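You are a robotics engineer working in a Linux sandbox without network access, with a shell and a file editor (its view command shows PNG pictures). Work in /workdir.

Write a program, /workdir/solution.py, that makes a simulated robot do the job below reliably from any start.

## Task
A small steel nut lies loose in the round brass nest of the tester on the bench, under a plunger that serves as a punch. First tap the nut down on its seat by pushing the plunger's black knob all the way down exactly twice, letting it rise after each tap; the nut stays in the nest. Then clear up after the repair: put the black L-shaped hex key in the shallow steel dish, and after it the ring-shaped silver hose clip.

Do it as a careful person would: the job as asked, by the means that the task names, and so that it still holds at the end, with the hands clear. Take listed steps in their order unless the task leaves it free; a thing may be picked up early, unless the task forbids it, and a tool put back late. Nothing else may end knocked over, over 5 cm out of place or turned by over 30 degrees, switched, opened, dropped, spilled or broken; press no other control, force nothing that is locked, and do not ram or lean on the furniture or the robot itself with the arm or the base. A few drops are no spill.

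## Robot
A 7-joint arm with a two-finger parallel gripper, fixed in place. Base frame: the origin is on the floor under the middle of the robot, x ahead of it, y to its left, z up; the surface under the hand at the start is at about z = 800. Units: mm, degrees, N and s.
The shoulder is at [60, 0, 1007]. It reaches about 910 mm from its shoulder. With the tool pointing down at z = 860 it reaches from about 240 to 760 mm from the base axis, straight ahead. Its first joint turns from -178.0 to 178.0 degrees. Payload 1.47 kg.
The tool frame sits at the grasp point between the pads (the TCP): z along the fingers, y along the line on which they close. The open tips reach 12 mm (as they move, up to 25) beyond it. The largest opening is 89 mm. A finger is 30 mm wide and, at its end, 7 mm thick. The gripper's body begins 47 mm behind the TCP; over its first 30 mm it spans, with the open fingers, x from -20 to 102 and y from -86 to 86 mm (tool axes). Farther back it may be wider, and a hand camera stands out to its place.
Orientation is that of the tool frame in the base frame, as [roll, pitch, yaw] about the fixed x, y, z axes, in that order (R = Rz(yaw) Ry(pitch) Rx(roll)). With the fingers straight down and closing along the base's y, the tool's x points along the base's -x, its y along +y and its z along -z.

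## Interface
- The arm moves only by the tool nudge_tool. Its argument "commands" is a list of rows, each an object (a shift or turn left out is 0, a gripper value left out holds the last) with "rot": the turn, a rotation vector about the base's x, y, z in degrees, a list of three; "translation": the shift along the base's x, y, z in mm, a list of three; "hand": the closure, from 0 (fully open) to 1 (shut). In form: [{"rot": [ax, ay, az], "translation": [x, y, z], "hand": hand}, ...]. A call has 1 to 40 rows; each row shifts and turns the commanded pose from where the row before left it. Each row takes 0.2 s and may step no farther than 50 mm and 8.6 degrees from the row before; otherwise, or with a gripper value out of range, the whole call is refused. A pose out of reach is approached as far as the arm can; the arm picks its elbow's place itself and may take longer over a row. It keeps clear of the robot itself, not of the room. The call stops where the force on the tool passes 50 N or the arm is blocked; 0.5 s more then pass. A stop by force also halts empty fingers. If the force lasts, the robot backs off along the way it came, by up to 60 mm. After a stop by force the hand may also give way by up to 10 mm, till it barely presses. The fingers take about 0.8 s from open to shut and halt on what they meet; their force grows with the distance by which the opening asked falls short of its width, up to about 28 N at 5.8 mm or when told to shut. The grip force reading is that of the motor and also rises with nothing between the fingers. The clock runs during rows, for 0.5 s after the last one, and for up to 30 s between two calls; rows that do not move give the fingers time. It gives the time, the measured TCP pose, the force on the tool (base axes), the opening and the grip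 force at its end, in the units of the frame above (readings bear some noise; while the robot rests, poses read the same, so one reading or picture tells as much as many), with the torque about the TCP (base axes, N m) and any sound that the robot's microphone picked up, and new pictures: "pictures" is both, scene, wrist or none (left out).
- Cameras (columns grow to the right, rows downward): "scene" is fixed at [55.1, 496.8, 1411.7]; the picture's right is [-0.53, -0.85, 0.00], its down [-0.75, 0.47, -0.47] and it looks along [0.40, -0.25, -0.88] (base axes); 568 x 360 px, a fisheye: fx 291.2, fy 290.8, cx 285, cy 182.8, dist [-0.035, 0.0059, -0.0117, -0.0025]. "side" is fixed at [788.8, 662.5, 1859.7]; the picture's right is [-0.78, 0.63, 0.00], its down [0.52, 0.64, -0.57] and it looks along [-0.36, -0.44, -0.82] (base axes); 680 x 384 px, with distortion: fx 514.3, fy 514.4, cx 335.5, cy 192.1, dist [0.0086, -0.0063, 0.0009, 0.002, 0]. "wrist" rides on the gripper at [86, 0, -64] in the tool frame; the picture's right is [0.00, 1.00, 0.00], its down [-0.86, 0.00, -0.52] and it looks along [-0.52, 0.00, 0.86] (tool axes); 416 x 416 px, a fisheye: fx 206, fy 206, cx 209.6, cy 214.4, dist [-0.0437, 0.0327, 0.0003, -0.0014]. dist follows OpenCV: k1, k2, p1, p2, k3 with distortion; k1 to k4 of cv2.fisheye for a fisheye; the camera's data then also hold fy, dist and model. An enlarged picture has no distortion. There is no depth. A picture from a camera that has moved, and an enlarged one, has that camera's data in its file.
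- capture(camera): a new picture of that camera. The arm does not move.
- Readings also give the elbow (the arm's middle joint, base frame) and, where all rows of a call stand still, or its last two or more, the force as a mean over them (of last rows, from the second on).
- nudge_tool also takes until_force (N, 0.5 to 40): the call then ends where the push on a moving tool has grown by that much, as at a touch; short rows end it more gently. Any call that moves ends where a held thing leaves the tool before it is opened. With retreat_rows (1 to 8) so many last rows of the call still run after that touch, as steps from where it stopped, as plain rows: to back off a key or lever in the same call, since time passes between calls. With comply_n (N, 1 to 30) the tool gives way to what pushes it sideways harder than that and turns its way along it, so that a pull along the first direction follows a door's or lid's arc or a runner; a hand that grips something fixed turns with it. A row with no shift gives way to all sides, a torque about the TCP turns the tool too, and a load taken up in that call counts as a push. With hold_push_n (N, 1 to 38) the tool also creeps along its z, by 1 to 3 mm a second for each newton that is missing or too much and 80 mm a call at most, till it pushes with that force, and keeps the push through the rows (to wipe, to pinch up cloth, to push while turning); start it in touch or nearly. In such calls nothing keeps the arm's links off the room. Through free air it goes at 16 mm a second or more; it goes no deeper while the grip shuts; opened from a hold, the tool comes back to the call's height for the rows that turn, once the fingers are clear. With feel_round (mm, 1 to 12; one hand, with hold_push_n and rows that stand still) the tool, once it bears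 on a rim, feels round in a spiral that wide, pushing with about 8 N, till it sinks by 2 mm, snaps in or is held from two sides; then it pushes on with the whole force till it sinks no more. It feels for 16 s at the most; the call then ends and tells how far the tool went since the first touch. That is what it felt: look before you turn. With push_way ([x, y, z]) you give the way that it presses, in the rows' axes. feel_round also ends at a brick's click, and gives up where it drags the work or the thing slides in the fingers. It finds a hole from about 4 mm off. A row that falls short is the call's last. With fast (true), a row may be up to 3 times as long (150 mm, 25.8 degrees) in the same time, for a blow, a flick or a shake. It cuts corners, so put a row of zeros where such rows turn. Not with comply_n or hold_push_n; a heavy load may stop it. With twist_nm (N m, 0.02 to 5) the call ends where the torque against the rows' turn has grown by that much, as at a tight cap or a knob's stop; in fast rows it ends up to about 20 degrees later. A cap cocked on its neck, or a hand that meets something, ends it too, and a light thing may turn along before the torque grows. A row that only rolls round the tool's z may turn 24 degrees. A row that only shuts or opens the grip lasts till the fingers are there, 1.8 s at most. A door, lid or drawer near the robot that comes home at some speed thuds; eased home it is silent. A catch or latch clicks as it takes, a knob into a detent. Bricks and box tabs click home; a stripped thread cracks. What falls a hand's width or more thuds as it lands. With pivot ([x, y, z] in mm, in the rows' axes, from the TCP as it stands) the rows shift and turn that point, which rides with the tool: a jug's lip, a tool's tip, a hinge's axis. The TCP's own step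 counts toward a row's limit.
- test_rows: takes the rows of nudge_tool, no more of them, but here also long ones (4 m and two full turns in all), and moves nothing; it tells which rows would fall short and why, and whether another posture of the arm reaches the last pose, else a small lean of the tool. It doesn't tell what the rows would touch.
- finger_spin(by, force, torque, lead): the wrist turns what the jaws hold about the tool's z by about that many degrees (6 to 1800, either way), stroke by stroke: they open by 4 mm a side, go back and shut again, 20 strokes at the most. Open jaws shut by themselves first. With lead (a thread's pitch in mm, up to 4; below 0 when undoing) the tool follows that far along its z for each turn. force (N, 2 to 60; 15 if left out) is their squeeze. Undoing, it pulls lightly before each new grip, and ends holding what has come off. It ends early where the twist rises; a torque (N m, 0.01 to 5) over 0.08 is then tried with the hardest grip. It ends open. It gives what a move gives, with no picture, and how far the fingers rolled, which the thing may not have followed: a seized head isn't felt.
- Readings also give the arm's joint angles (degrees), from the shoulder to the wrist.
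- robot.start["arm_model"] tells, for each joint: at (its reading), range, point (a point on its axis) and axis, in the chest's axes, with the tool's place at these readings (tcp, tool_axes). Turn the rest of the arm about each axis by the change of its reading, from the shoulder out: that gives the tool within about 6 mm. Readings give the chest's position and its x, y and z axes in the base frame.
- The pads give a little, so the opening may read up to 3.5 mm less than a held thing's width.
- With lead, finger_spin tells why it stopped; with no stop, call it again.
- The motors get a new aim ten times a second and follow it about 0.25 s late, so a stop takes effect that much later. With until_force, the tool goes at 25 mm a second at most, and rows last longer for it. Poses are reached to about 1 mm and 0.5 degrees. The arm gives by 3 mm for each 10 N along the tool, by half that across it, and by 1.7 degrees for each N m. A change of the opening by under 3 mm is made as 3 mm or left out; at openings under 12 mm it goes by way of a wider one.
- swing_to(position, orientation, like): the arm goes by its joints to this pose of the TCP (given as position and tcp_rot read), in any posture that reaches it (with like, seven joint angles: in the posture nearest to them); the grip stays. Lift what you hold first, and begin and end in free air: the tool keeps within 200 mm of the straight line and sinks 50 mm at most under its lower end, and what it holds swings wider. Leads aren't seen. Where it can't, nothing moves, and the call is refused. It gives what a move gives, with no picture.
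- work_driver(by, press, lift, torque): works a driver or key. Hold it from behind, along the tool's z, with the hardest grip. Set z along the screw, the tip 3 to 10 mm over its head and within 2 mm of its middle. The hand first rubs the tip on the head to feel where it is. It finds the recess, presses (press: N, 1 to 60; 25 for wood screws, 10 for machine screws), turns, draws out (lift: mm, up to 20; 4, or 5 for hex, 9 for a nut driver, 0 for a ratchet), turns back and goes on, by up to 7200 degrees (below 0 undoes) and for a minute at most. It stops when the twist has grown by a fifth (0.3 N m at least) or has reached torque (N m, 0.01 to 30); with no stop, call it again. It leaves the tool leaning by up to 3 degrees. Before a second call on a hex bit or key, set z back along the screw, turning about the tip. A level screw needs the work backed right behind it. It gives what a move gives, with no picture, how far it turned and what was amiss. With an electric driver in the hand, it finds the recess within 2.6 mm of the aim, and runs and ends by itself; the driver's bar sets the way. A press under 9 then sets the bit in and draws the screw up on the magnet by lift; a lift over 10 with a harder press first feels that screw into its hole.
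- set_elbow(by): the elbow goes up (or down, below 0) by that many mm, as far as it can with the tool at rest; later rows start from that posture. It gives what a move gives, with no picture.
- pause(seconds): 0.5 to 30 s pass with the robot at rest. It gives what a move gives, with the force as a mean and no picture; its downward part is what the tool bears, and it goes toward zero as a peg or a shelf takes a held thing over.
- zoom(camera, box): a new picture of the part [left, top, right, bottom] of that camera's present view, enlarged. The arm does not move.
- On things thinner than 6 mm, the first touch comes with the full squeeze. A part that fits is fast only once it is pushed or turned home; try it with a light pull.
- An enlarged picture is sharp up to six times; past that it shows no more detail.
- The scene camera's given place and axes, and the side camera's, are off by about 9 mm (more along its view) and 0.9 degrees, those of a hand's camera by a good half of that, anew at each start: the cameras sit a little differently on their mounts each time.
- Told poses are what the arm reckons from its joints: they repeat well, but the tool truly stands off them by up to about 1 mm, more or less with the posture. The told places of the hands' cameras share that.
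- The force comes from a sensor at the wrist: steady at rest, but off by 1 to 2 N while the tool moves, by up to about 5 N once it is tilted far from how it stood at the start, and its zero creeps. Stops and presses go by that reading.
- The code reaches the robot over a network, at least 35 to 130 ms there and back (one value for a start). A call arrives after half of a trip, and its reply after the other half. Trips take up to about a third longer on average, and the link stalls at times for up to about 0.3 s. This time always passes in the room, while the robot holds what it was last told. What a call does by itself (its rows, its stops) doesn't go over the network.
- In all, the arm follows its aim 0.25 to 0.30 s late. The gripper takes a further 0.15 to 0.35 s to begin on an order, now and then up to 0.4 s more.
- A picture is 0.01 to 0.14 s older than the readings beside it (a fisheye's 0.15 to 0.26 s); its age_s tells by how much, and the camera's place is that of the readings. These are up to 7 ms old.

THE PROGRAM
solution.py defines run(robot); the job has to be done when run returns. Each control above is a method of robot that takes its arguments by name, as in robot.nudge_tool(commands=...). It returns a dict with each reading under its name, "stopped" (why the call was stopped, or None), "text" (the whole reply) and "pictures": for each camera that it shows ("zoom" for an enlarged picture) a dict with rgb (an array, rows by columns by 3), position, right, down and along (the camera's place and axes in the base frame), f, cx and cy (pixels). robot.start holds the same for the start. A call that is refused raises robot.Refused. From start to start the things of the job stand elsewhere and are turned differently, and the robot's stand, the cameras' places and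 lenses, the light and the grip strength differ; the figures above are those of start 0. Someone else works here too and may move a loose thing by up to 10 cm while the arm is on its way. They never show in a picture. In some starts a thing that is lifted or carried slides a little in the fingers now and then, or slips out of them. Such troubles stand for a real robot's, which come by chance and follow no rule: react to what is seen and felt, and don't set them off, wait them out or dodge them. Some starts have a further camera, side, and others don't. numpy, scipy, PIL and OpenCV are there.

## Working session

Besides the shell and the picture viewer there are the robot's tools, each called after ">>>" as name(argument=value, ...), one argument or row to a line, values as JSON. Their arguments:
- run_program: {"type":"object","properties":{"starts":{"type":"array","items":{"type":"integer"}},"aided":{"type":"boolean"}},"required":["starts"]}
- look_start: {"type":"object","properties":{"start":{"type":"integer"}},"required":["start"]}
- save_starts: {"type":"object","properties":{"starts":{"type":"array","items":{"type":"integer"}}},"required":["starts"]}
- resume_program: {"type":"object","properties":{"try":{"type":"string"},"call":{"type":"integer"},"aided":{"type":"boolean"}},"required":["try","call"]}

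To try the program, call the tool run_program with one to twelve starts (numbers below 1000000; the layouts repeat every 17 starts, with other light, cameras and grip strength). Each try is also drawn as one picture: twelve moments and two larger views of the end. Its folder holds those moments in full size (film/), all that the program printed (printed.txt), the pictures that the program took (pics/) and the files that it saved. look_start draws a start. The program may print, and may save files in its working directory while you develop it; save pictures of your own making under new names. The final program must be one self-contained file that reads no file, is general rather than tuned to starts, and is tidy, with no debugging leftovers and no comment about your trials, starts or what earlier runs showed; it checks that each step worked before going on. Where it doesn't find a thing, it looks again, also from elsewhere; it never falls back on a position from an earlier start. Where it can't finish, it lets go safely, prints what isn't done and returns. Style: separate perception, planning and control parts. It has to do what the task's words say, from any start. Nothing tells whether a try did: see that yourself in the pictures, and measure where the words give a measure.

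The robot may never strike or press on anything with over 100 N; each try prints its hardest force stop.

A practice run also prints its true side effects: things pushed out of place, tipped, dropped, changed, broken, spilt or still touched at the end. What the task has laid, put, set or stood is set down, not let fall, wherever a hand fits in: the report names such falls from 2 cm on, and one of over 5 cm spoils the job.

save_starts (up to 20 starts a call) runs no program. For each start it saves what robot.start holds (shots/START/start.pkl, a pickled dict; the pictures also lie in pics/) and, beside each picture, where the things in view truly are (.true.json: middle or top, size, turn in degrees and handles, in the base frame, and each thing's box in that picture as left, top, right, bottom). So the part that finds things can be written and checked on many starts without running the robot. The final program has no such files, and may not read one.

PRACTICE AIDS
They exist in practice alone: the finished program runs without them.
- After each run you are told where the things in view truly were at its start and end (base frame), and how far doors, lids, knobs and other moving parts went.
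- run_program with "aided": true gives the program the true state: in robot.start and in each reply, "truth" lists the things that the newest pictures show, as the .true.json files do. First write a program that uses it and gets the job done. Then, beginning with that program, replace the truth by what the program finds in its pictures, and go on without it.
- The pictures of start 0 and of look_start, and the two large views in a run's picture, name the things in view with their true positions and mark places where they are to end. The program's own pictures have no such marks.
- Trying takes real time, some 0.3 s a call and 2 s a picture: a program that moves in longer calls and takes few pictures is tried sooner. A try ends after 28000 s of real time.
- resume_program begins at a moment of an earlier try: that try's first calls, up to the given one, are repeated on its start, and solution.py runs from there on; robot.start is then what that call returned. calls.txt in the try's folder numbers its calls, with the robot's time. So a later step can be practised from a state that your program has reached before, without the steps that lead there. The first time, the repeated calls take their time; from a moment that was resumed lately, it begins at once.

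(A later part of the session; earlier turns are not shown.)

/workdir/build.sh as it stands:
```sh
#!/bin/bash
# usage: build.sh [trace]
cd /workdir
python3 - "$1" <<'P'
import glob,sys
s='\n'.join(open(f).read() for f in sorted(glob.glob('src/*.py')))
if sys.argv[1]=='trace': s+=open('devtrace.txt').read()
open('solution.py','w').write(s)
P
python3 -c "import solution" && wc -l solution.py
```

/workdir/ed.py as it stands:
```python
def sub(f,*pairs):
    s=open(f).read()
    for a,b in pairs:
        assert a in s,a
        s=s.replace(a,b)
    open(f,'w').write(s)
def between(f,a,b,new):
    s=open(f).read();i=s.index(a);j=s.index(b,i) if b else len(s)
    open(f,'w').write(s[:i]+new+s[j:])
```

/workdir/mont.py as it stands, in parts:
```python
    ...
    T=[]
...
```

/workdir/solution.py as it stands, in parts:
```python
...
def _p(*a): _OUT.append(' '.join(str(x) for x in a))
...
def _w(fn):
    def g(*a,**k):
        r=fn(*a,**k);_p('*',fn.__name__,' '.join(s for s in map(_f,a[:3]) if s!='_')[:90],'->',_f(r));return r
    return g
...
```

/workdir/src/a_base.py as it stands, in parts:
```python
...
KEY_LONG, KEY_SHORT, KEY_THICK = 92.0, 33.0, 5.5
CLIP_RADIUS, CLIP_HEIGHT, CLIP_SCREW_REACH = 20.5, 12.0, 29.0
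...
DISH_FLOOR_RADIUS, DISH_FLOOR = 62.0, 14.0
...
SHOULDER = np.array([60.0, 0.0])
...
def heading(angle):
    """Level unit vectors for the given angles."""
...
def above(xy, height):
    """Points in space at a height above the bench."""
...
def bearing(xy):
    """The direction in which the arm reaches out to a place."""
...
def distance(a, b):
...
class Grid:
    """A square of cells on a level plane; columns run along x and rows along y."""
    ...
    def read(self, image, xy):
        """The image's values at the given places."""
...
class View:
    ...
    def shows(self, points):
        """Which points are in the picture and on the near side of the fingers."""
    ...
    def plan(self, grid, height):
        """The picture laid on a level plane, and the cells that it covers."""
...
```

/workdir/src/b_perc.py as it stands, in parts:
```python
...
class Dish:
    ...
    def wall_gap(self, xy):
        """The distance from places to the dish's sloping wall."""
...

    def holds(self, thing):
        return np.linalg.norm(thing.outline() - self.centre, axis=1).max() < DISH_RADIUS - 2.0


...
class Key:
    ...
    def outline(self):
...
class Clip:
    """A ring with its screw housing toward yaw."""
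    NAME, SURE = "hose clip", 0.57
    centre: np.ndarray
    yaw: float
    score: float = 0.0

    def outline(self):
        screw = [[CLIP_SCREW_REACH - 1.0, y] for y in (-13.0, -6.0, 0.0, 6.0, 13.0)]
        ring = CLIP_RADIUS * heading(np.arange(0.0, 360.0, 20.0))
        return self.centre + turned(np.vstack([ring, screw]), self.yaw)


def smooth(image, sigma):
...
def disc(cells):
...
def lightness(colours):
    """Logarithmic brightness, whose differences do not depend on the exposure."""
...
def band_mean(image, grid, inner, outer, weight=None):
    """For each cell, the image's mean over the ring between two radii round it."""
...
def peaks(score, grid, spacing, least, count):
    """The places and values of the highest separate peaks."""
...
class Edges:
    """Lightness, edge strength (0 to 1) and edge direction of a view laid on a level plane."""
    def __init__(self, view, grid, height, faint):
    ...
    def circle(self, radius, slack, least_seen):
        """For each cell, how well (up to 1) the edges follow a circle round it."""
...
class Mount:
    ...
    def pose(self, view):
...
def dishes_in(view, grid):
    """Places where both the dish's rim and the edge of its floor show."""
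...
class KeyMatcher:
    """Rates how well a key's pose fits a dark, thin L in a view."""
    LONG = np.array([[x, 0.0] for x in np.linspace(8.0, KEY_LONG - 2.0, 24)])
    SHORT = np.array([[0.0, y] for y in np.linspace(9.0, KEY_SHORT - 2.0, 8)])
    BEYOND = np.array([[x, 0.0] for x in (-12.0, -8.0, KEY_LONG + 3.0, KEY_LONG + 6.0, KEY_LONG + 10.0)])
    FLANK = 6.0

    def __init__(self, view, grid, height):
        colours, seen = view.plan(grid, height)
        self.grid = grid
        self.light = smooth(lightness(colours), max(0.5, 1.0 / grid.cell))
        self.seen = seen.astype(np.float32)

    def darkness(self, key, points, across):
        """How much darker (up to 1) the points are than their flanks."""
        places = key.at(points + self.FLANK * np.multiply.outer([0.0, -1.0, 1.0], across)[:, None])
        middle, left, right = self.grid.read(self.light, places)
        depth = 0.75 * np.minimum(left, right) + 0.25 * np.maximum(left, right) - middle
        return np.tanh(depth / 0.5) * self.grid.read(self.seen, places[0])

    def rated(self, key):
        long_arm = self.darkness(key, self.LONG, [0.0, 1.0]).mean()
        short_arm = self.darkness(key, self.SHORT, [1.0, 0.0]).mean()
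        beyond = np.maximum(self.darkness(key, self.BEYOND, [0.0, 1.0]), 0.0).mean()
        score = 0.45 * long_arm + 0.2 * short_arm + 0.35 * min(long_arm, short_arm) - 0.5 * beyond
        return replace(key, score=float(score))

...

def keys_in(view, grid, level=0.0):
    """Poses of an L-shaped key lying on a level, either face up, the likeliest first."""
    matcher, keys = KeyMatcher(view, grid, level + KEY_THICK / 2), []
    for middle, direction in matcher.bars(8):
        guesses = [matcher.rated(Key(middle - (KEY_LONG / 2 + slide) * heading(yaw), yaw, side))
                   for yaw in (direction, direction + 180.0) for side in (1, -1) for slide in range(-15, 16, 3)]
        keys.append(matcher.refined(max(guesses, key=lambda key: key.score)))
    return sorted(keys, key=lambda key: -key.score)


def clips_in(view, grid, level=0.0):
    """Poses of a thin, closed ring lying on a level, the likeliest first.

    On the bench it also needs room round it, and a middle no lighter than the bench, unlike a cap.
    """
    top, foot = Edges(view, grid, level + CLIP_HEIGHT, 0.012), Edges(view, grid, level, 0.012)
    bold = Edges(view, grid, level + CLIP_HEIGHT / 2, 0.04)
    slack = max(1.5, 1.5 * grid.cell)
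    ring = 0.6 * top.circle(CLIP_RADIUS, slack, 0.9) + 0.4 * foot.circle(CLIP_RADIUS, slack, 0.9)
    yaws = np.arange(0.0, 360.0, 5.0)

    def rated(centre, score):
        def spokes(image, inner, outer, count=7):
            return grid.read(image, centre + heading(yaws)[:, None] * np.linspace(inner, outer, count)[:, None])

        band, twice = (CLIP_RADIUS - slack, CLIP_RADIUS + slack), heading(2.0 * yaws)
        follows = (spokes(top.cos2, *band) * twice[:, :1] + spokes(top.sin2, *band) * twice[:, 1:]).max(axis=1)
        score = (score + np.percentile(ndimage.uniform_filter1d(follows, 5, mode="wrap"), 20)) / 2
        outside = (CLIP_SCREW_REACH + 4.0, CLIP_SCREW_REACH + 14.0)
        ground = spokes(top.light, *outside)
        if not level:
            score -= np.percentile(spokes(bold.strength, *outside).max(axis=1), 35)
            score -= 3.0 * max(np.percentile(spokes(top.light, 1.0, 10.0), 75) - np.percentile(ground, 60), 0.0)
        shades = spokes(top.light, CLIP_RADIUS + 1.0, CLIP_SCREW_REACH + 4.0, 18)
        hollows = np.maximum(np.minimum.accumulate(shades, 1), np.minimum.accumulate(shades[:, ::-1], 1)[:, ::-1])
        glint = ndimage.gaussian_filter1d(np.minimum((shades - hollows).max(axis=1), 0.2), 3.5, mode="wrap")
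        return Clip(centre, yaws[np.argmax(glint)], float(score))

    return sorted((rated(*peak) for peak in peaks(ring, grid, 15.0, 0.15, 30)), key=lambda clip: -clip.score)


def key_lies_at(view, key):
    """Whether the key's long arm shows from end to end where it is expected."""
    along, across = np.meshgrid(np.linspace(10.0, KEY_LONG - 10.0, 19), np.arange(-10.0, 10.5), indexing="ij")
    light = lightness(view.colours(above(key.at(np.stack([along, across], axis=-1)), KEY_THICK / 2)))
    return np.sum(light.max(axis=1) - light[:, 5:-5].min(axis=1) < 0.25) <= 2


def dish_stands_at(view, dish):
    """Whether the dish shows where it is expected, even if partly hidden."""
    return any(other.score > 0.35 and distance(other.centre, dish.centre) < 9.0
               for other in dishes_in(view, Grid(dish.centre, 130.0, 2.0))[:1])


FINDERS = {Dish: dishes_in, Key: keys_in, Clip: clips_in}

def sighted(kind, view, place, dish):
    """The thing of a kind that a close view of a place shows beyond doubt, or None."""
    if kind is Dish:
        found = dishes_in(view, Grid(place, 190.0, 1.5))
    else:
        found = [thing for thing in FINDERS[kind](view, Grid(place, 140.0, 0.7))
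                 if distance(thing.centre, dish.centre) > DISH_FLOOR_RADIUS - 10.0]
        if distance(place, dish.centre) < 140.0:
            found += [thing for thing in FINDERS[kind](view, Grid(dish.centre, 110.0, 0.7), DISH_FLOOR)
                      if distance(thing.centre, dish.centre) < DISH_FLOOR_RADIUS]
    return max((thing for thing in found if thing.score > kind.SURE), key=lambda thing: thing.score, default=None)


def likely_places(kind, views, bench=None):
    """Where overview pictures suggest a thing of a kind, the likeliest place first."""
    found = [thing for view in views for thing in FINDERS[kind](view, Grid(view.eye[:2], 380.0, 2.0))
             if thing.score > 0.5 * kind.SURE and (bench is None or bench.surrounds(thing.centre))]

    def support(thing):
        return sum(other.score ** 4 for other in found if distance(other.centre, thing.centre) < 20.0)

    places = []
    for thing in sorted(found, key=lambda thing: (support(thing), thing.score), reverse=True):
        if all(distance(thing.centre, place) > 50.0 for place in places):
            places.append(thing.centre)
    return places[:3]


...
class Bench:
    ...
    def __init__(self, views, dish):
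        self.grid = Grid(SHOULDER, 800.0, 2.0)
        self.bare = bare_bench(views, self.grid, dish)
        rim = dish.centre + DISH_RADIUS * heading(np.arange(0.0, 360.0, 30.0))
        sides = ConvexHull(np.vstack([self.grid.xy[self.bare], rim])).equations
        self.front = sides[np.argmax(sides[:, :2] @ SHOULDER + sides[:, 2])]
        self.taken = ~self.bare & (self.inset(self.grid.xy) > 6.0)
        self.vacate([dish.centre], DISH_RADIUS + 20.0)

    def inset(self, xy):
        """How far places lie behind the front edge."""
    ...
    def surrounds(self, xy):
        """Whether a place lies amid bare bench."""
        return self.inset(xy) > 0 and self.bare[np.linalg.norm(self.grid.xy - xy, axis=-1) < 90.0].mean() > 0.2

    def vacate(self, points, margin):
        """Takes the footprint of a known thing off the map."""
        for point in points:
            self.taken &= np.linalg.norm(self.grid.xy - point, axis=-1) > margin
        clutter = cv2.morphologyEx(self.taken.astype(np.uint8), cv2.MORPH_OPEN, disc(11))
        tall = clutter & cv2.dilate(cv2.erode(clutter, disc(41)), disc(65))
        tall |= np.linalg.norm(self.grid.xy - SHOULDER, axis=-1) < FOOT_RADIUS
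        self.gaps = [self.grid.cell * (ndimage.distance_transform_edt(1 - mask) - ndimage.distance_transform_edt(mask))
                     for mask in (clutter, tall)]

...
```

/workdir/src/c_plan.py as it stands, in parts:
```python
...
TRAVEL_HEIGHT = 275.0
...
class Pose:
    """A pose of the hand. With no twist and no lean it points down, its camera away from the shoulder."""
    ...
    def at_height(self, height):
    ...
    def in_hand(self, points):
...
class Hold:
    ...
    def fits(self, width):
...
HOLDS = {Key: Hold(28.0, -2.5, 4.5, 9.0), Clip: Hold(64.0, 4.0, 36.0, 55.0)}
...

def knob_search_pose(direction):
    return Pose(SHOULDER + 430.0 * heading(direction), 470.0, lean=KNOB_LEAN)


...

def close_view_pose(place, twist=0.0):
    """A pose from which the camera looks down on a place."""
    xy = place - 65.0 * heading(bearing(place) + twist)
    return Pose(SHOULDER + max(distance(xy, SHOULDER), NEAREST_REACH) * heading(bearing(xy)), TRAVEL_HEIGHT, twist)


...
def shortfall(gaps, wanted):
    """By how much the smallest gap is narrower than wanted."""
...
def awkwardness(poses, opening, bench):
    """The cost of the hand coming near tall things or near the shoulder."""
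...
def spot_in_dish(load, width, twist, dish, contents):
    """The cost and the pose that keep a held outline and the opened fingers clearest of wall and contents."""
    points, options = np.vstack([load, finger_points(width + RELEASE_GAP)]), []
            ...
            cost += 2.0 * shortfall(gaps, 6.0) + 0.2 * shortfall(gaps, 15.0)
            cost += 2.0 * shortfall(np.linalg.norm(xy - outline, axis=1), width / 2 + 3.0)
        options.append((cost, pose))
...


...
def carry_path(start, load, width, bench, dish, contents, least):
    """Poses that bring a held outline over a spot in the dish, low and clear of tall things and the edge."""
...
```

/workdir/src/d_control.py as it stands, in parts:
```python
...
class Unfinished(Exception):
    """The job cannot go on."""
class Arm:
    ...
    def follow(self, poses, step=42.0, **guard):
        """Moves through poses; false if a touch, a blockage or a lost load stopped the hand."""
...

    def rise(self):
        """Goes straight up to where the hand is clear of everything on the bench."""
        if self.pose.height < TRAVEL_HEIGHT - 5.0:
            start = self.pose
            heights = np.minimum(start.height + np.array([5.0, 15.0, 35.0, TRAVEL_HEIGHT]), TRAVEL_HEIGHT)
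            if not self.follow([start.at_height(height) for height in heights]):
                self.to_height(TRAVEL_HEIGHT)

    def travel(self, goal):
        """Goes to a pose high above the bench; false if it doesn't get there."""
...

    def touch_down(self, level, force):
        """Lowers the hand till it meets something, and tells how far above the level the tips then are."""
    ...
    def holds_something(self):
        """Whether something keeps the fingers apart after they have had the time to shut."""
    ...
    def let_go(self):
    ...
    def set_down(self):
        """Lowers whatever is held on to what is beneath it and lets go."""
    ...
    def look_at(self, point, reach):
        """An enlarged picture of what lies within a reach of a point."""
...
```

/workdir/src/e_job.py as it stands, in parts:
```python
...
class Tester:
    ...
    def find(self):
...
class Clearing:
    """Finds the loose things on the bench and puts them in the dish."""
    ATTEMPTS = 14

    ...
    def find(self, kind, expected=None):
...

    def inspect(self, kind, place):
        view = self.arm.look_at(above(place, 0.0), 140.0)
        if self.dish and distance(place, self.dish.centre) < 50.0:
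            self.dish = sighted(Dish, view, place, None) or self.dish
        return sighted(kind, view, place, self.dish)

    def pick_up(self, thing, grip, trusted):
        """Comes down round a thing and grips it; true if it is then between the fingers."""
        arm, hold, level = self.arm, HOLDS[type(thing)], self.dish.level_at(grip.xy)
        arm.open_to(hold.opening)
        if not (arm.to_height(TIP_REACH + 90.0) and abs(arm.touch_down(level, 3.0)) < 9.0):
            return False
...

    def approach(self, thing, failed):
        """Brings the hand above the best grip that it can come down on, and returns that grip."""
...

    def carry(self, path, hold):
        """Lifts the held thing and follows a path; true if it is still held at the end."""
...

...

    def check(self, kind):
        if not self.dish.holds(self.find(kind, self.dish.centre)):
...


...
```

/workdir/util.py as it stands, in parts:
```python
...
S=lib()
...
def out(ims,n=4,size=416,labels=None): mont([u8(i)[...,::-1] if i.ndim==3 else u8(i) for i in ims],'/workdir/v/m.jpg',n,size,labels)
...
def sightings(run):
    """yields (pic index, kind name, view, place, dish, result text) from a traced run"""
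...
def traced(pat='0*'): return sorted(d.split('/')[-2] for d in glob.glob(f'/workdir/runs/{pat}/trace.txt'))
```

View /workdir/v/m.jpg

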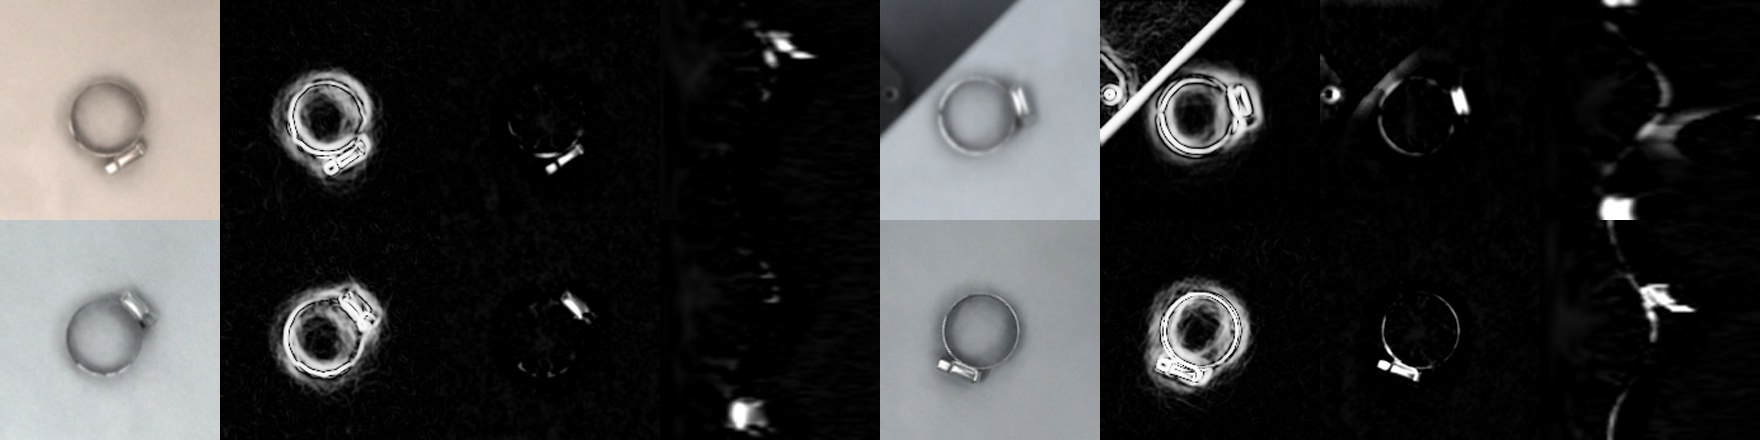

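```bash
cd /workdir && python3 - <<'E'
from ed import *
between('src/b_perc.py','def clips_in','def key_lies_at','''def clips_in(view, grid, level=0.0):
    """Poses of a thin, closed ring lying on a level, the likeliest first.

    On the bench it also needs room round it, and a middle no lighter than the bench, unlike a cap.
    """
    top, foot = Edges(view, grid, level + CLIP_HEIGHT, 0.012), Edges(view, grid, level, 0.012)
    bold = Edges(view, grid, level + CLIP_HEIGHT / 2, 0.04)
    slack = max(1.5, 1.5 * grid.cell)
    ring = 0.6 * top.circle(CLIP_RADIUS, slack, 0.9) + 0.4 * foot.circle(CLIP_RADIUS, slack, 0.9)
    ridges = np.tanh((top.light - smooth(top.light, slack / grid.cell)) / 0.03)
    bright_rim = np.maximum(band_mean(ridges, grid, CLIP_RADIUS - 0.9, CLIP_RADIUS + 0.4), 0.0)
    glints = np.minimum(cv2.morphologyEx(top.light, cv2.MORPH_TOPHAT, disc(15)), 0.2)
    yaws = np.arange(0.0, 360.0, 5.0)

    def rated(centre, score):
        def spokes(image, inner, outer):
            return grid.read(image, centre + heading(yaws)[:, None] * np.linspace(inner, outer, 7)[:, None])

        band, twice = (CLIP_RADIUS - slack, CLIP_RADIUS + slack), heading(2.0 * yaws)
        follows = (spokes(top.cos2, *band) * twice[:, :1] + spokes(top.sin2, *band) * twice[:, 1:]).max(axis=1)
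        score = (score + np.percentile(ndimage.uniform_filter1d(follows, 5, mode="wrap"), 20)) / 2
        if not level:
            outside = (CLIP_SCREW_REACH + 4.0, CLIP_SCREW_REACH + 14.0)
            lighter = np.percentile(spokes(top.light, 1.0, 10.0), 75) - np.percentile(spokes(top.light, *outside), 60)
            score -= 3.0 * max(lighter, 0.0) + np.percentile(spokes(bold.strength, *outside).max(axis=1), 35)
        screw = spokes(glints, CLIP_RADIUS + 2.0, CLIP_SCREW_REACH - 2.0).mean(axis=1)
        return Clip(centre, yaws[np.argmax(ndimage.gaussian_filter1d(screw, 2.5, mode="wrap"))], float(score))

    found = peaks(ring + 0.3 * bright_rim, grid, 15.0, 0.15, 30)
    return sorted((rated(*peak) for peak in found), key=lambda clip: -clip.score)


''')
between('src/b_perc.py','def dish_stands_at','FINDERS','')
sub('src/b_perc.py',('''    """Rates how well a key's pose fits a dark, thin L in a view."""''','''    """Rates how well a key's pose fits a dark, thin L on a light ground.

    Of a key that stands on edge only the long arm shows from above.
    """'''),
('''    def __init__(self, view, grid, height):
        colours, seen = view.plan(grid, height)
        self.grid = grid
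''','''    def __init__(self, view, grid, height, on_edge):
        colours, seen = view.plan(grid, height)
        self.grid, self.on_edge = grid, on_edge
'''),("        self.seen = seen.astype(np.float32)\n","        self.seen = seen.astype(np.float32)\n        self.white = np.percentile(lightness(view.rgb), 75)\n"),
('''        return np.tanh(depth / 0.5) * self.grid.read(self.seen, places[0])
''','''        lit = np.clip(1.7 + np.median(np.minimum(left, right)) - self.white, 0.0, 1.0)
        return lit * np.tanh(depth / 0.5) * self.grid.read(self.seen, places[0])
'''),("short_arm = self.darkness(key, self.SHORT, [1.0, 0.0]).mean()","short_arm = 0.7 * long_arm if self.on_edge else self.darkness(key, self.SHORT, [1.0, 0.0]).mean()"),
("def keys_in(view, grid, level=0.0):","def keys_in(view, grid, level=0.0, on_edge=False):"),("level + KEY_THICK / 2), []","level + KEY_THICK / 2, on_edge), []"),
('"hose clip", 0.57','"hose clip", 0.58'),
('''    def holds(self, thing):''','''    def props_up(self, thing):
        """Whether a thing lies across the dish's wall."""
        gaps = self.wall_gap(thing.outline())
        return gaps.min() < 0.0 and gaps.max() > 15.0

    def holds(self, thing):'''))
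between('src/b_perc.py','def sighted','def likely_places','''def surest(things):
    return max((thing for thing in things if thing.score > thing.SURE), key=lambda thing: thing.score, default=None)


def dish_sighted(view, place):
    """The dish, if a close view of a place shows it beyond doubt."""
    return surest(dishes_in(view, Grid(place, 190.0, 1.5)))


def thing_sighted(kind, view, place, dish):
    """The key or the clip, if a close view of a place shows it beyond doubt, on the bench or in the dish."""
    found = [thing for thing in FINDERS[kind](view, Grid(place, 140.0, 0.7))
             if distance(thing.centre, dish.centre) > DISH_FLOOR_RADIUS - 10.0]
    if distance(place, dish.centre) < 170.0:
        found += [thing for thing in FINDERS[kind](view, Grid(dish.centre, 120.0, 0.7), DISH_FLOOR)
                  if distance(thing.centre, dish.centre) < DISH_FLOOR_RADIUS]
        if kind is Key and not surest(found):
            found = filter(dish.props_up, keys_in(view, Grid(place, 140.0, 0.7), 2 * DISH_FLOOR, on_edge=True))
    return surest(found)


''')
sub('src/c_plan.py',("cost += 2.0 * shortfall(np.linalg.norm(xy - outline","cost += 4.0 * shortfall(np.linalg.norm(xy - outline"))
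between('src/c_plan.py','def close_view_pose','    return Pose(SHOULDER + max(','''def close_view_pose(place, twist):
    """A pose from which the camera looks down on a place: steeply with no twist, else more aslant."""
    xy = place - (10.0 if twist else 65.0) * heading(bearing(place) + twist)
''')
between('src/e_job.py','    def inspect','    def pick_up','''    def inspect(self, kind, place):
        """Takes a close look at a place, and keeps track of the dish if it should be there."""
        view = self.arm.look_at(above(place, 0.0), 140.0)
        if kind is Dish:
            return dish_sighted(view, place)
        if distance(place, self.dish.centre) < DISH_FLOOR_RADIUS:
            self.dish = dish_sighted(view, place) or self.find(Dish, self.dish.centre)
        thing = thing_sighted(kind, view, place, self.dish)
        return thing if thing and self.bench.surrounds(thing.centre) else None

''')
between('src/e_job.py','    def carry(','    def check','''    def carry(self, path):
        """Follows a path with a held thing, feeling its way where there is little room."""
        guard = {"until_force": 10.0} if awkwardness(path, self.arm.width, self.bench) > 25.0 else {}
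        return self.arm.follow(path, **guard)

    def deliver(self, load, hold):
        """Sets a held outline down in the dish, or back where it lay if the dish isn't felt where it was."""
        arm = self.arm
        for least in (22.0, 60.0, 100.0):
            path = carry_path(arm.pose, load, arm.width, self.bench, self.dish, self.contents, least)
            over_dish = self.carry(eased_rise(arm.pose, path[0].height) + path[1:]) and hold.fits(arm.width)
            if over_dish and arm.touch_down(DISH_FLOOR, 4.0) < 15.0:
                arm.let_go()
                return
            if not arm.holds_something():
                return
            if over_dish:
                self.carry([pose.at_height(path[-1].height) for pose in path[::-1]])
                arm.set_down()
                self.dish = self.find(Dish, self.dish.centre)
                return
        raise Unfinished("the way to the dish is blocked")

    def put_away(self, kind):
        """Picks and places a thing till it is seen to lie in the dish."""
        thing, failed, unmoved = self.find(kind), [], False
        self.bench.vacate(thing.outline(), 16.0)
        for _ in range(self.ATTEMPTS):
            if self.dish.holds(thing):
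                break
            grip = self.approach(thing, failed)
            if self.pick_up(thing, grip, trusted=unmoved or self.dish.props_up(thing)):
                self.deliver(grip.in_hand(thing.outline()), HOLDS[kind])
            else:
                failed.append(grip)
            before, thing = thing, self.find(kind, self.arm.pose.xy)
            unmoved = distance(thing.centre, before.centre) < 4.0
        if not self.dish.holds(thing):
            raise Unfinished(f"the {kind.NAME} couldn't be brought to the dish")
        self.contents.append(thing.outline())

''')
sub('src/e_job.py',("ATTEMPTS = 14","ATTEMPTS = 20"))
between('src/d_control.py','    def rise','    def travel','''    def rise(self):
        """Goes straight up to where the hand is clear of everything on the bench."""
        for _ in range(2):
            if self.pose.height < TRAVEL_HEIGHT - 5.0:
                self.follow(eased_rise(self.pose, TRAVEL_HEIGHT))

''')
sub('src/c_plan.py',('def knob_search_pose','''def eased_rise(start, height):
    """Poses straight up to a height, with a gentle beginning."""
    steps = [start.height + rise for rise in (4.0, 12.0, 30.0) if start.height + rise < height]
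    return [start.at_height(step) for step in [*steps, height]]


def knob_search_pose'''))
sub('src/b_perc.py',('''        self.taken = ~self.bare & (self.inset(self.grid.xy) > 6.0)
''',''),('''            self.taken &= np.linalg.norm(self.grid.xy - point, axis=-1) > margin
        clutter = cv2.morphologyEx(self.taken.astype(np.uint8), cv2.MORPH_OPEN, disc(11))
''','''            self.bare |= np.linalg.norm(self.grid.xy - point, axis=-1) < margin
        taken = ~self.bare & (self.inset(self.grid.xy) > 6.0)
        clutter = cv2.morphologyEx(taken.astype(np.uint8), cv2.MORPH_OPEN, disc(11))
'''),("self.inset(xy) > 0 and self.bare[np.linalg.norm(self.grid.xy - xy, axis=-1) < 90.0].mean() > 0.2","self.bare[np.linalg.norm(self.grid.xy - xy, axis=-1) < 90.0].sum() * self.grid.cell ** 2 > 50.0 ** 2"),("Whether a place lies amid bare bench.","Whether there is bare bench round a place."))
sub('devtrace.txt',(" sighted "," dish_sighted thing_sighted "),("dish_stands_at ",""),("_p('*',fn.__name__,","_p('*',fn.__name__.replace('dish_sighted','sighted Dish').replace('thing_s','s'),"))
E
cat > ev6.py <<'E'
from util import *
from multiprocessing import Pool
import sys
def f(r):
    o=[]
    for pic,k,v,place,dish,res in sightings(r):
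        if k=='Dish' or (r.endswith('24') and 25<pic<85): continue
        t=S.thing_sighted(getattr(S,k),v,place,dish)
        o.append(f'{k[0]}{pic}:'+('-' if t is None else '%.2f'%t.score+('/%d'%t.yaw if k=='Clip' else '')+'i'*int(dish.holds(t))))
        if k=='Key' and t and dish.holds(t) and 'C' not in ''.join(o): o.append('(noclip %.2f)'%max([c.score for c in S.clips_in(v,S.Grid(dish.centre,120,.7),14) if S.distance(c.centre,dish.centre)<62],default=0))
    return r+' '+' '.join(o)
with Pool(2) as p: print('\n'.join(p.map(f,traced(*sys.argv[1:]))))
E
python3 ev6.py; python3 ev2.py
```

```text
008_start17 K16:0.88 K18:0.90 K22:0.80i (noclip 0.35) C23:0.88/170 C24:0.84/175 C26:0.65/235i K27:0.85i
008_start20 K16:0.90 K18:0.91 K19:0.89 K22:0.80i (noclip 0.44) C23:0.82/65 C25:0.76/70i K26:0.83i
008_start22 K16:0.87 K18:0.84 K19:0.86 K22:0.84i (noclip 0.36) C23:0.83/235 C25:0.81/300i K26:0.82i
009_start18 K16:0.91 K18:0.94 K19:0.91 K21:0.92 K23:0.89 K26:0.90i (noclip 0.30) C27:0.92/15 C29:- C31:0.75/45i K32:0.90i
009_start19 K16:0.84 K19:0.91i (noclip 0.25) C20:0.70/340 C21:0.74/5 C22:0.77/20 C24:- C26:0.71/40i K27:0.84i
009_start21 K16:0.89 K19:0.79i (noclip 0.40) C20:0.69/325 C22:0.64/315i K23:0.87i
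009_start23 K16:0.89 K19:0.85i (noclip 0.30) C20:0.84/185 C22:0.76/190i K23:0.77i
009_start24 K16:0.93 K19:0.85i (noclip 0.25) C20:0.99/120 C23:- C25:1.00/120 C85:0.89/130 C87:0.68/190i K88:0.86i
009_start26 K16:0.93 K18:0.91 K20:0.87 K24:0.80 K25:0.94 K29:0.79 K30:0.95 K33:0.93i (noclip 0.46) C34:0.88/115 C37:- C39:0.88/115 C42:- C44:0.86/120 C47:- C49:0.92/130 C52:- C54:0.93/135 C56:0.84/270i K57:0.94i
009_start27 K16:0.93 K18:0.94 K19:0.94 K21:0.93 K23:0.94 K25:0.94 K26:0.93 K29:0.78 K31:- K32:0.76 K40:- K41:- K42:- K43:- K44:- K51:0.76
009_start29 K16:0.92 K19:0.94i (noclip 0.41) C20:0.79/270 C22:0.78/320i K23:0.93i
009_start30 K16:0.92 K18:0.95 K19:0.92 K22:0.94i (noclip 0.43) C23:0.93/135 C25:- K26:0.88i
hex key placed 
  good [0. 0. 0. 0. 0. 0. 0. 0. 0. 0. 0. 0. 0. 0. 0. 0.] 
  bad [0.43 0.45 0.47 0.49 0.49 0.49] 
  yaw [0. 0. 0. 0. 0. 0. 0. 0. 0. 0. 0. 0. 0. 0. 0. 0.]
hose clip first 
  good [0.83 0.83 0.85 0.86 0.87 0.87 0.91 0.92 0.92 0.92 0.94 0.94 0.94 0.95 0.95 0.96 0.96 0.97 0.97 1.  ] 
  bad [0.14 0.14 0.15 0.16 0.16 0.23] 
  yaw [-91. -91. -90. -90. -90. -89. -89. -89. -89. -89. -88. -88. -88. -87. -87. -87. -86. -86. -85. -85.]
hose clip close 
  good [0.61 0.66 0.71 0.72 0.75 0.76 0.76 0.78 0.79 0.79 0.8  0.8  0.8  0.81 0.84 0.86 0.87 0.88 0.88 0.93] 
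  bad [0.16 0.18 0.19 0.2  0.21 0.24] 
  yaw [-112. -106.  -95.  -94.  -92.  -91.  -91.  -90.  -89.  -89.  -89.  -88.  -87.  -86.  -85.  -85.  -84.  -83.  -83.  -50.]
hose clip closefull 
  good [0.52 0.64 0.65 0.65 0.68 0.68 0.69 0.7  0.7  0.71 0.71 0.72 0.74 0.78 0.78 0.79 0.79 0.8  0.81 0.87] 
  bad [0.13 0.15 0.17 0.17 0.19 0.19] 
  yaw [-101.  -96.  -96.  -95.  -94.  -89.  -89.  -87.  -87.  -86.  -85.  -85.  -85.  -84.  -84.  -82.  -80.  -78.  -78.  -78.]
hose clip placed 
  good [0.   0.16 0.67 0.76 0.77 0.77 0.8  0.81 0.81 0.82 0.83 0.84 0.85 0.86 0.87 0.89 0.93] 
  bad [0.34 0.38 0.38 0.39 0.42 0.42] 
  yaw [-92. -92. -90. -89. -89. -88. -88. -87. -87. -87. -86. -84. -84. -80. -80.  87. 131.]
survey 
  good [0.42 0.57 0.58 0.61 0.61 0.62 0.63 0.65 0.66 0.66 0.68 0.71 0.72 0.72 0.73 0.73 0.77] 
  bad [0.51 0.54 0.58 0.59 0.59 0.66] 
  yaw [ 20.  55.  65. 140. 145. 165. 170. 185. 210. 230. 230. 250. 280. 295. 305. 315. 320.]
```

```bash
cd /workdir && ./build.sh trace
```

```text
1183 solution.py
```

>>> run_program(
  starts=[25,28,31,32,33,27,34,37,41,44],
)

```text
start 25: the program ran to its end; ended at 188 s after 105 calls; force stops 0; side effects: none; picture: runs/010_start25/film.png
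truly, at the start (base frame, mm): tester plunger middle [728.0, 318.0, 1006.0], slid to -0.0 (shut 0.0, open 62.0); hex key middle [571.0, 50.0, 802.0], turned -139.0 degrees; steel parts dish middle [196.0, 397.0, 821.0], turned -5.0 degrees; hose clip middle [488.0, 198.0, 806.0], turned 36.0 degrees
truly, at the end (base frame, mm): tester plunger middle [728.0, 318.0, 1006.0], slid to -0.0 (shut 0.0, open 62.0); hex key middle [197.0, 400.0, 816.0], turned -34.0 degrees; steel parts dish middle [196.0, 397.0, 821.0], turned -5.0 degrees; hose clip middle [204.0, 413.0, 820.0], turned 162.0 degrees
truly, parts that move: tester plunger slides from 0 (shut) to 62 (open) mm: -0 at the start, -0 to 62 on the way, -0 at the end; tester reset button slides from 0 (shut) to 4 (open) mm: -0 at the start, -0 to -0 on the way, -0 at the end; tester power switch turns from 0 (shut) to 90 (open) degrees: 0 at the start, 0 to 0 on the way, 0 at the end; tester air valve turns from 0 (shut) to 90 (open) degrees: 0 at the start, 0 to 0 on the way, 0 at the end
Done: the nut is tapped twice, and the hex key and the hose clip lie in the dish.

start 28: the program ran to its end; ended at 164 s after 90 calls; force stops 0; side effects: none; picture: runs/010_start28/film.png
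truly, at the start (base frame, mm): tester plunger middle [640.0, -190.0, 1006.0], slid to -0.0 (shut 0.0, open 62.0); hex key middle [365.0, -224.0, 802.0], turned 10.0 degrees; steel parts dish middle [276.0, 95.0, 821.0], turned -66.0 degrees; hose clip middle [284.0, -312.0, 806.0], turned -101.0 degrees
truly, at the end (base frame, mm): tester plunger middle [640.0, -190.0, 1006.0], slid to -0.0 (shut 0.0, open 62.0); hex key middle [277.0, 98.0, 816.0], turned 83.0 degrees; steel parts dish middle [276.0, 95.0, 821.0], turned -66.0 degrees; hose clip middle [261.0, 98.0, 820.0], turned 73.0 degrees; sponge middle [530.0, -50.0, 816.0]
truly, parts that move: tester plunger slides from 0 (shut) to 62 (open) mm: -0 at the start, -0 to 62 on the way, -0 at the end; tester reset button slides from 0 (shut) to 4 (open) mm: -0 at the start, -0 to -0 on the way, -0 at the end; tester power switch turns from 0 (shut) to 90 (open) degrees: 0 at the start, 0 to 0 on the way, 0 at the end; tester air valve turns from 0 (shut) to 90 (open) degrees: 0 at the start, 0 to 0 on the way, 0 at the end
Done: the nut is tapped twice, and the hex key and the hose clip lie in the dish.

start 31: the program ran to its end; ended at 257 s after 151 calls; force stops 0; side effects: none; picture: runs/010_start31/film.png
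truly, at the start (base frame, mm): tester plunger middle [693.0, 354.0, 1006.0], slid to -0.0 (shut 0.0, open 62.0); hex key middle [481.0, 36.0, 802.0], turned 37.0 degrees; steel parts dish middle [237.0, 303.0, 821.0], turned 81.0 degrees; hose clip middle [353.0, 194.0, 806.0], turned -24.0 degrees
truly, at the end (base frame, mm): tester plunger middle [693.0, 354.0, 1006.0], slid to -0.0 (shut 0.0, open 62.0); hex key middle [238.0, 302.0, 816.0], turned -31.0 degrees; steel parts dish middle [237.0, 303.0, 821.0], turned 81.0 degrees; hose clip middle [332.0, 226.0, 824.0], turned -1.0 degrees; sponge middle [516.0, 375.0, 816.0]; moulded cap middle [597.0, 244.0, 811.0], turned -45.0 degrees; moulded cap middle [658.0, 184.0, 811.0], turned -5.0 degrees; M10 hex nut middle [693.0, 354.0, 853.0], turned -45.0 degrees
truly, parts that move: tester plunger slides from 0 (shut) to 62 (open) mm: -0 at the start, -0 to 62 on the way, -0 at the end; tester reset button slides from 0 (shut) to 4 (open) mm: -0 at the start, -0 to -0 on the way, -0 at the end; tester power switch turns from 0 (shut) to 90 (open) degrees: 0 at the start, 0 to 0 on the way, 0 at the end; tester air valve turns from 0 (shut) to 90 (open) degrees: 0 at the start, 0 to 0 on the way, 0 at the end; kitchen scale tare button slides from 0 (shut) to 2 (open) mm: -0 at the start, -0 to -0 on the way, -0 at the end
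Not done: the hose clip in the dish (the hose clip wasn't found).

start 32: the program ran to its end; ended at 176 s after 93 calls; force stops 0; side effects: none; picture: runs/010_start32/film.png
truly, at the start (base frame, mm): tester plunger middle [693.0, 354.0, 1006.0], slid to -0.0 (shut 0.0, open 62.0); hex key middle [472.0, 33.0, 802.0], turned -58.0 degrees; steel parts dish middle [170.0, 467.0, 821.0], turned -108.0 degrees; hose clip middle [518.0, 176.0, 806.0], turned -39.0 degrees
truly, at the end (base frame, mm): tester plunger middle [693.0, 354.0, 1006.0], slid to -0.0 (shut 0.0, open 62.0); hex key middle [170.0, 471.0, 816.0], turned -14.0 degrees; steel parts dish middle [170.0, 467.0, 821.0], turned -108.0 degrees; hose clip middle [180.0, 479.0, 820.0], turned 71.0 degrees; sponge middle [516.0, 375.0, 816.0]
truly, parts that move: tester plunger slides from 0 (shut) to 62 (open) mm: -0 at the start, -0 to 62 on the way, -0 at the end; tester reset button slides from 0 (shut) to 4 (open) mm: -0 at the start, -0 to -0 on the way, -0 at the end; tester power switch turns from 0 (shut) to 90 (open) degrees: 0 at the start, 0 to 0 on the way, 0 at the end; tester air valve turns from 0 (shut) to 90 (open) degrees: 0 at the start, 0 to 0 on the way, 0 at the end
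Done: the nut is tapped twice, and the hex key and the hose clip lie in the dish.

start 33: the program ran to its end; ended at 152 s after 90 calls; force stops 0; side effects: none; picture: runs/010_start33/film.png
truly, at the start (base frame, mm): tester plunger middle [658.0, 318.0, 1006.0], slid to -0.0 (shut 0.0, open 62.0); hex key middle [518.0, 73.0, 802.0], turned 8.0 degrees; steel parts dish middle [238.0, 232.0, 821.0], turned 20.0 degrees; hose clip middle [405.0, 53.0, 806.0], turned 14.0 degrees
truly, at the end (base frame, mm): tester plunger middle [658.0, 318.0, 1006.0], slid to -0.0 (shut 0.0, open 62.0); hex key middle [238.0, 233.0, 816.0], turned -53.0 degrees; steel parts dish middle [238.0, 232.0, 821.0], turned 20.0 degrees; hose clip middle [256.0, 245.0, 820.0], turned -36.0 degrees; sponge middle [481.0, 339.0, 816.0]; moulded cap middle [562.0, 209.0, 811.0], turned -45.0 degrees
truly, parts that move: tester plunger slides from 0 (shut) to 62 (open) mm: -0 at the start, -0 to 62 on the way, -0 at the end; tester reset button slides from 0 (shut) to 4 (open) mm: -0 at the start, -0 to -0 on the way, -0 at the end; tester power switch turns from 0 (shut) to 90 (open) degrees: 0 at the start, 0 to 0 on the way, 0 at the end; tester air valve turns from 0 (shut) to 90 (open) degrees: 0 at the start, 0 to 0 on the way, 0 at the end; kitchen scale tare button slides from 0 (shut) to 2 (open) mm: -0 at the start, -0 to -0 on the way, -0 at the end
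Done: the nut is tapped twice, and the hex key and the hose clip lie in the dish.

start 27: the program ran to its end; ended at 173 s after 92 calls; force stops 0; side effects: none; picture: runs/010_start27/film.png
truly, at the start (base frame, mm): tester plunger middle [657.0, 318.0, 1006.0], slid to -0.0 (shut 0.0, open 62.0); hex key middle [482.0, 127.0, 802.0], turned -7.0 degrees; steel parts dish middle [100.0, 372.0, 821.0], turned -115.0 degrees; hose clip middle [366.0, 74.0, 806.0], turned 35.0 degrees
truly, at the end (base frame, mm): tester plunger middle [657.0, 318.0, 1006.0], slid to -0.0 (shut 0.0, open 62.0); hex key middle [104.0, 381.0, 816.0], turned -47.0 degrees; steel parts dish middle [100.0, 372.0, 821.0], turned -115.0 degrees; hose clip middle [114.0, 396.0, 820.0], turned 161.0 degrees
truly, parts that move: tester plunger slides from 0 (shut) to 62 (open) mm: -0 at the start, -0 to 62 on the way, -0 at the end; tester reset button slides from 0 (shut) to 4 (open) mm: -0 at the start, -0 to -0 on the way, -0 at the end; tester power switch turns from 0 (shut) to 90 (open) degrees: 0 at the start, 0 to 0 on the way, 0 at the end; tester air valve turns from 0 (shut) to 90 (open) degrees: 0 at the start, 0 to 0 on the way, 0 at the end
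Done: the nut is tapped twice, and the hex key and the hose clip lie in the dish.

start 34: the program ran to its end; ended at 164 s after 92 calls; force stops 0; side effects: none; picture: runs/010_start34/film.png
truly, at the start (base frame, mm): tester plunger middle [728.0, 318.0, 1006.0], slid to -0.0 (shut 0.0, open 62.0); hex key middle [420.0, 279.0, 802.0], turned 175.0 degrees; steel parts dish middle [235.0, 340.0, 821.0], turned -148.0 degrees; hose clip middle [459.0, 158.0, 806.0], turned -100.0 degrees
truly, at the end (base frame, mm): tester plunger middle [728.0, 318.0, 1006.0], slid to -0.0 (shut 0.0, open 62.0); hex key middle [233.0, 339.0, 816.0], turned 171.0 degrees; steel parts dish middle [235.0, 340.0, 821.0], turned -148.0 degrees; hose clip middle [242.0, 321.0, 820.0], turned -171.0 degrees; sponge middle [551.0, 340.0, 816.0]
truly, parts that move: tester plunger slides from 0 (shut) to 62 (open) mm: -0 at the start, -0 to 62 on the way, -0 at the end; tester reset button slides from 0 (shut) to 4 (open) mm: -0 at the start, -0 to -0 on the way, -0 at the end; tester power switch turns from 0 (shut) to 90 (open) degrees: 0 at the start, 0 to 0 on the way, 0 at the end; tester air valve turns from 0 (shut) to 90 (open) degrees: 0 at the start, 0 to 0 on the way, 0 at the end
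Done: the nut is tapped twice, and the hex key and the hose clip lie in the dish.

start 37: the program ran to its end; ended at 178 s after 103 calls; force stops 0; side effects: none; picture: runs/010_start37/film.png
truly, at the start (base frame, mm): tester plunger middle [690.0, -240.0, 1006.0], slid to -0.0 (shut 0.0, open 62.0); hex key middle [399.0, -330.0, 802.0], turned -51.0 degrees; steel parts dish middle [403.0, 76.0, 821.0], turned 15.0 degrees; hose clip middle [387.0, -85.0, 806.0], turned 149.0 degrees
truly, at the end (base frame, mm): tester plunger middle [690.0, -240.0, 1006.0], slid to -0.0 (shut 0.0, open 62.0); hex key middle [402.0, 76.0, 816.0], turned -121.0 degrees; steel parts dish middle [403.0, 76.0, 821.0], turned 15.0 degrees; hose clip middle [417.0, 71.0, 820.0], turned -134.0 degrees; sponge middle [580.0, -100.0, 816.0]
truly, parts that move: tester plunger slides from 0 (shut) to 62 (open) mm: -0 at the start, -0 to 62 on the way, -0 at the end; tester reset button slides from 0 (shut) to 4 (open) mm: -0 at the start, -0 to -0 on the way, -0 at the end; tester power switch turns from 0 (shut) to 90 (open) degrees: 0 at the start, 0 to 0 on the way, 0 at the end; tester air valve turns from 0 (shut) to 90 (open) degrees: 0 at the start, 0 to 0 on the way, 0 at the end
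Done: the nut is tapped twice, and the hex key and the hose clip lie in the dish.

start 41: the program ran to its end; ended at 247 s after 135 calls; force stops 0; side effects: none; picture: runs/010_start41/film.png
truly, at the start (base frame, mm): tester plunger middle [640.0, -290.0, 1006.0], slid to -0.0 (shut 0.0, open 62.0); hex key middle [437.0, -212.0, 802.0], turned -91.0 degrees; steel parts dish middle [300.0, 128.0, 821.0], turned -33.0 degrees; hose clip middle [225.0, -91.0, 806.0], turned -160.0 degrees
truly, at the end (base frame, mm): tester plunger middle [640.0, -290.0, 1006.0], slid to -0.0 (shut 0.0, open 62.0); hex key middle [291.0, 117.0, 816.0], turned -26.0 degrees; steel parts dish middle [300.0, 128.0, 821.0], turned -33.0 degrees; hose clip middle [302.0, 150.0, 820.0], turned 168.0 degrees
truly, parts that move: tester plunger slides from 0 (shut) to 62 (open) mm: -0 at the start, -0 to 62 on the way, -0 at the end; tester reset button slides from 0 (shut) to 4 (open) mm: -0 at the start, -0 to -0 on the way, -0 at the end; tester power switch turns from 0 (shut) to 90 (open) degrees: 0 at the start, 0 to 0 on the way, 0 at the end; tester air valve turns from 0 (shut) to 90 (open) degrees: 0 at the start, 0 to 0 on the way, 0 at the end; kitchen scale tare button slides from 0 (shut) to 2 (open) mm: -0 at the start, -0 to -0 on the way, -0 at the end
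Done: the nut is tapped twice, and the hex key and the hose clip lie in the dish.

start 44: the program ran to its end; ended at 165 s after 90 calls; force stops 0; side effects: none; picture: runs/010_start44/film.png
truly, at the start (base frame, mm): tester plunger middle [657.0, 318.0, 1006.0], slid to -0.0 (shut 0.0, open 62.0); hex key middle [482.0, 127.0, 802.0], turned -7.0 degrees; steel parts dish middle [100.0, 372.0, 821.0], turned -115.0 degrees; hose clip middle [366.0, 74.0, 806.0], turned 35.0 degrees
truly, at the end (base frame, mm): tester plunger middle [657.0, 318.0, 1006.0], slid to -0.0 (shut 0.0, open 62.0); hex key middle [106.0, 379.0, 816.0], turned -48.0 degrees; steel parts dish middle [100.0, 372.0, 821.0], turned -115.0 degrees; hose clip middle [117.0, 402.0, 820.0], turned 161.0 degrees
truly, parts that move: tester plunger slides from 0 (shut) to 62 (open) mm: -0 at the start, -0 to 62 on the way, -0 at the end; tester reset button slides from 0 (shut) to 4 (open) mm: -0 at the start, -0 to -0 on the way, -0 at the end; tester power switch turns from 0 (shut) to 90 (open) degrees: 0 at the start, 0 to 0 on the way, 0 at the end; tester air valve turns from 0 (shut) to 90 (open) degrees: 0 at the start, 0 to 0 on the way, 0 at the end
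Done: the nut is tapped twice, and the hex key and the hose clip lie in the dish.
```

```bash
cd /workdir; python3 sm.py '010*'; grep -n -B3 -A3 "held thing" runs/010_start31/trace.txt | cut -c1-200; cat > ev3.py <<'E'
from util import *
ims=[];lab=[];done=set()
for pic,k,v,place,dish,res in sightings('010_start31'):
    if k=='Clip' and res=='None' and v.shows(np.array([[332,226,824.]]))[0]:
        ims.append(v.plan(S.Grid((332,226),60,0.3),24)[0]);lab.append(f'{pic} {np.round(v.eye-[332,226,800])}')
out(ims,4,400,lab)
E
python3 ev3.py
```

```text
010_start25 cal[ 727.3 319.3 1085.9],0.23] pT hT pT hT K89 v0 notthere#17 pickFAIL K91 K88 v0 pick6.1 V0 K82 C67#22 v-5 pick40.3 V-1 C64#23 K76
010_start27 cal[ 659. 318. 1086.2],0.19] pT hT pT hT K93 v0 pick6.0 V0 K89 C70 v-5 pick41.2 V0 C81 K86
010_start28 cal[ 642.4 -190.9 1085.7],0.46] pT hT pT hT K91 v1 pick5.9 V1 K92 C99 v-4 pick42.0 V0 C73 K81
010_start31 cal[ 694.1 353.3 1086.1],0.35] pT hT pT hT K93 v0 pick5.9 SLIP@67z23 K94 v0 pick5.9 SLIP@81z58 K94 v0 pick5.9 V0 K88 C77 v-5 pick42.0 SLIP@111z58 C-#24 C-#26 C-#28 C-#35 C-#42
010_start32 cal[ 693.1 353.7 1085.8],0.20] pT hT pT hT K87 v0 pick6.0 V0 K83 C86 v-5 pick41.6 V4 C73 K79
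010_start33 cal[ 658.2 318.3 1085.9],0.30] pT hT pT hT K90 v0 pick5.7 V0 K85 C76 v-5 pick39.9 V0 C83 K88
010_start34 cal[ 728.6 318.3 1086.1],0.53] pT hT pT hT K86 v0 pick6.5 V0 K80 C76 v-5 pick41.6 V0 C62#20 K87
010_start37 cal[ 689.7 -240.2 1086.5],0.68] pT hT pT hT K91 v0 notthere#17 pickFAIL K93 K92 v0 pick6.0 V0 K85 C78 v-5 pick41.2 V-1 C85 K85
010_start41 cal[ 639.6 -291.4 1086. ],0.51] pT hT pT hT K89 v0 pick6.4 SLIP@65z21 K95 K90 v0 pick6.4 SLIP@81z34 K88 v0 pick6.4 SLIP@95z58 K67#23 K71 V0 pick4.8 V0 K84 C97 v-4 pick41.2 V-1 C69#27 K89
010_start44 cal[ 657.9 319.4 1086.3],0.20] pT hT pT hT K92 v0 pick6.0 V0 K85 C77 v-4 pick40.0 V0 C86 K81
92-66 nudge 1  t 102.1 [491.1  27.1 825.2] [180.  -0.  36.] F [-1.   0.9  6. ] w 5.9 [ 18   6 -14 136   2  38 -34] 
93-* pick_up Key([524.1  49.8],216.18,-1,0.93) Pose([491.   25.6],275.00,32.79,0.00) -> True
94-* carry_path Pose([490.5  25.4],22.50,32.80,0.00) arr 5.90 -> [Pose([490.5  25.4],47.00,32.80,0.00),Pose([405.9 213.7],73.00,-46.06,0.00),Pose([229.1 296.2],83.00,-120.00,0.00),32]
95:67 nudge 36  t 104.6 [478.6  84.8 847.6] [180.   0.  24.] F [-0.1  0.1  0.3] w 0.0 [ 22   2 -10 136   1  42 -13] STOP stopped in row 8: the held thing left the tool; the commande
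96-* carry [Pose([490.5  25.4],26.50,32.80,0.00),Pose([414.3 205. ],73.00,-41.13,0.00),Pose([229.1 29 -> False
97-68 pause 0  t 106.3 [478.6  84.7 847.5] [180.   0.  24.] F [ 0.  -0.2  0.2] w 0.0 [ 22   3 -10 136   1  42 -13] 
98-* holds_something  -> False
--
115-80 nudge 1  t 127.0 [478.7  47.7 825.1] [180.  -0.  39.] F [-2.4  1.2  6.9] w 5.9 [ 20   4 -13 138   2  38 -34] 
116-* pick_up Key([510.   73.1],219.30,-1,0.94) Pose([478.3  47.1],275.00,32.87,0.00) -> True
117-* carry_path Pose([478.1  47. ],22.80,32.88,0.00) arr 5.90 -> [Pose([478.1  47. ],47.00,32.88,0.00),Pose([399.1 225. ],73.00,-46.02,0.00),Pose([229.1 296.2],83.00,-120.00,0.00),32]
118:81 nudge 36  t 132.8 [362.4 252.9 882.6] [180.  -0. -26.] F [ 0.1 -0.2  0.1] w 0.0 [ 34  -8   6 140   1  47  65] STOP stopped in row 24: the held thing left the tool; the command
119-* carry [Pose([478.1  47. ],26.80,32.88,0.00),Pose([407.1 217. ],73.00,-41.09,0.00),Pose([229.1 29 -> False
120-82 pause 0  t 134.5 [362.3 253.1 882.6] [180.   0. -26.] F [0.  0.1 0. ] w 0.0 [ 34  -8   6 140   1  47  65] 
121-* holds_something  -> False
--
165-110 nudge 1  t 196.2 [360.7 198.7 824.6] [180.   0.  60.] F [ 0.1 -0.1  0.1] w 42.0 [ 37  -6  -4 150  -1  36 -26] 
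166-* pick_up Clip([360.8 198.8],240.00,0.77) Pose([360.8 198.8],275.00,26.54,0.00) -> True
167-* carry_path Pose([360.7 198.7],24.10,26.54,-0.00) arr 42.00 -> [Pose([360.7 198.7],47.00,26.54,0.00),Pose([304.6 261. ],83.00,13.27,0.00),Pose([248.5 323.3],83.00,0.00,0.00),11]
168:111 nudge 15  t 199.6 [300.  265.7 883.2] [180.   0.  60.] F [0.  0.  0.2] w 27.7 [ 43 -15   5 147   1  48 -13] STOP stopped in row 9: the held thing left the tool; the commande
169-* carry [Pose([360.7 198.7],28.10,26.54,-0.00),Pose([315.8 248.5],83.00,15.93,0.00),Pose([248.5 32 -> False
170-112 pause 0  t 201.3 [300.  265.7 883. ] [180.   0.  60.] F [ 0.2 -0.2  0.1] w 0.0 [ 43 -15   5 147   2  48 -13] 
171-* holds_something  -> False
```

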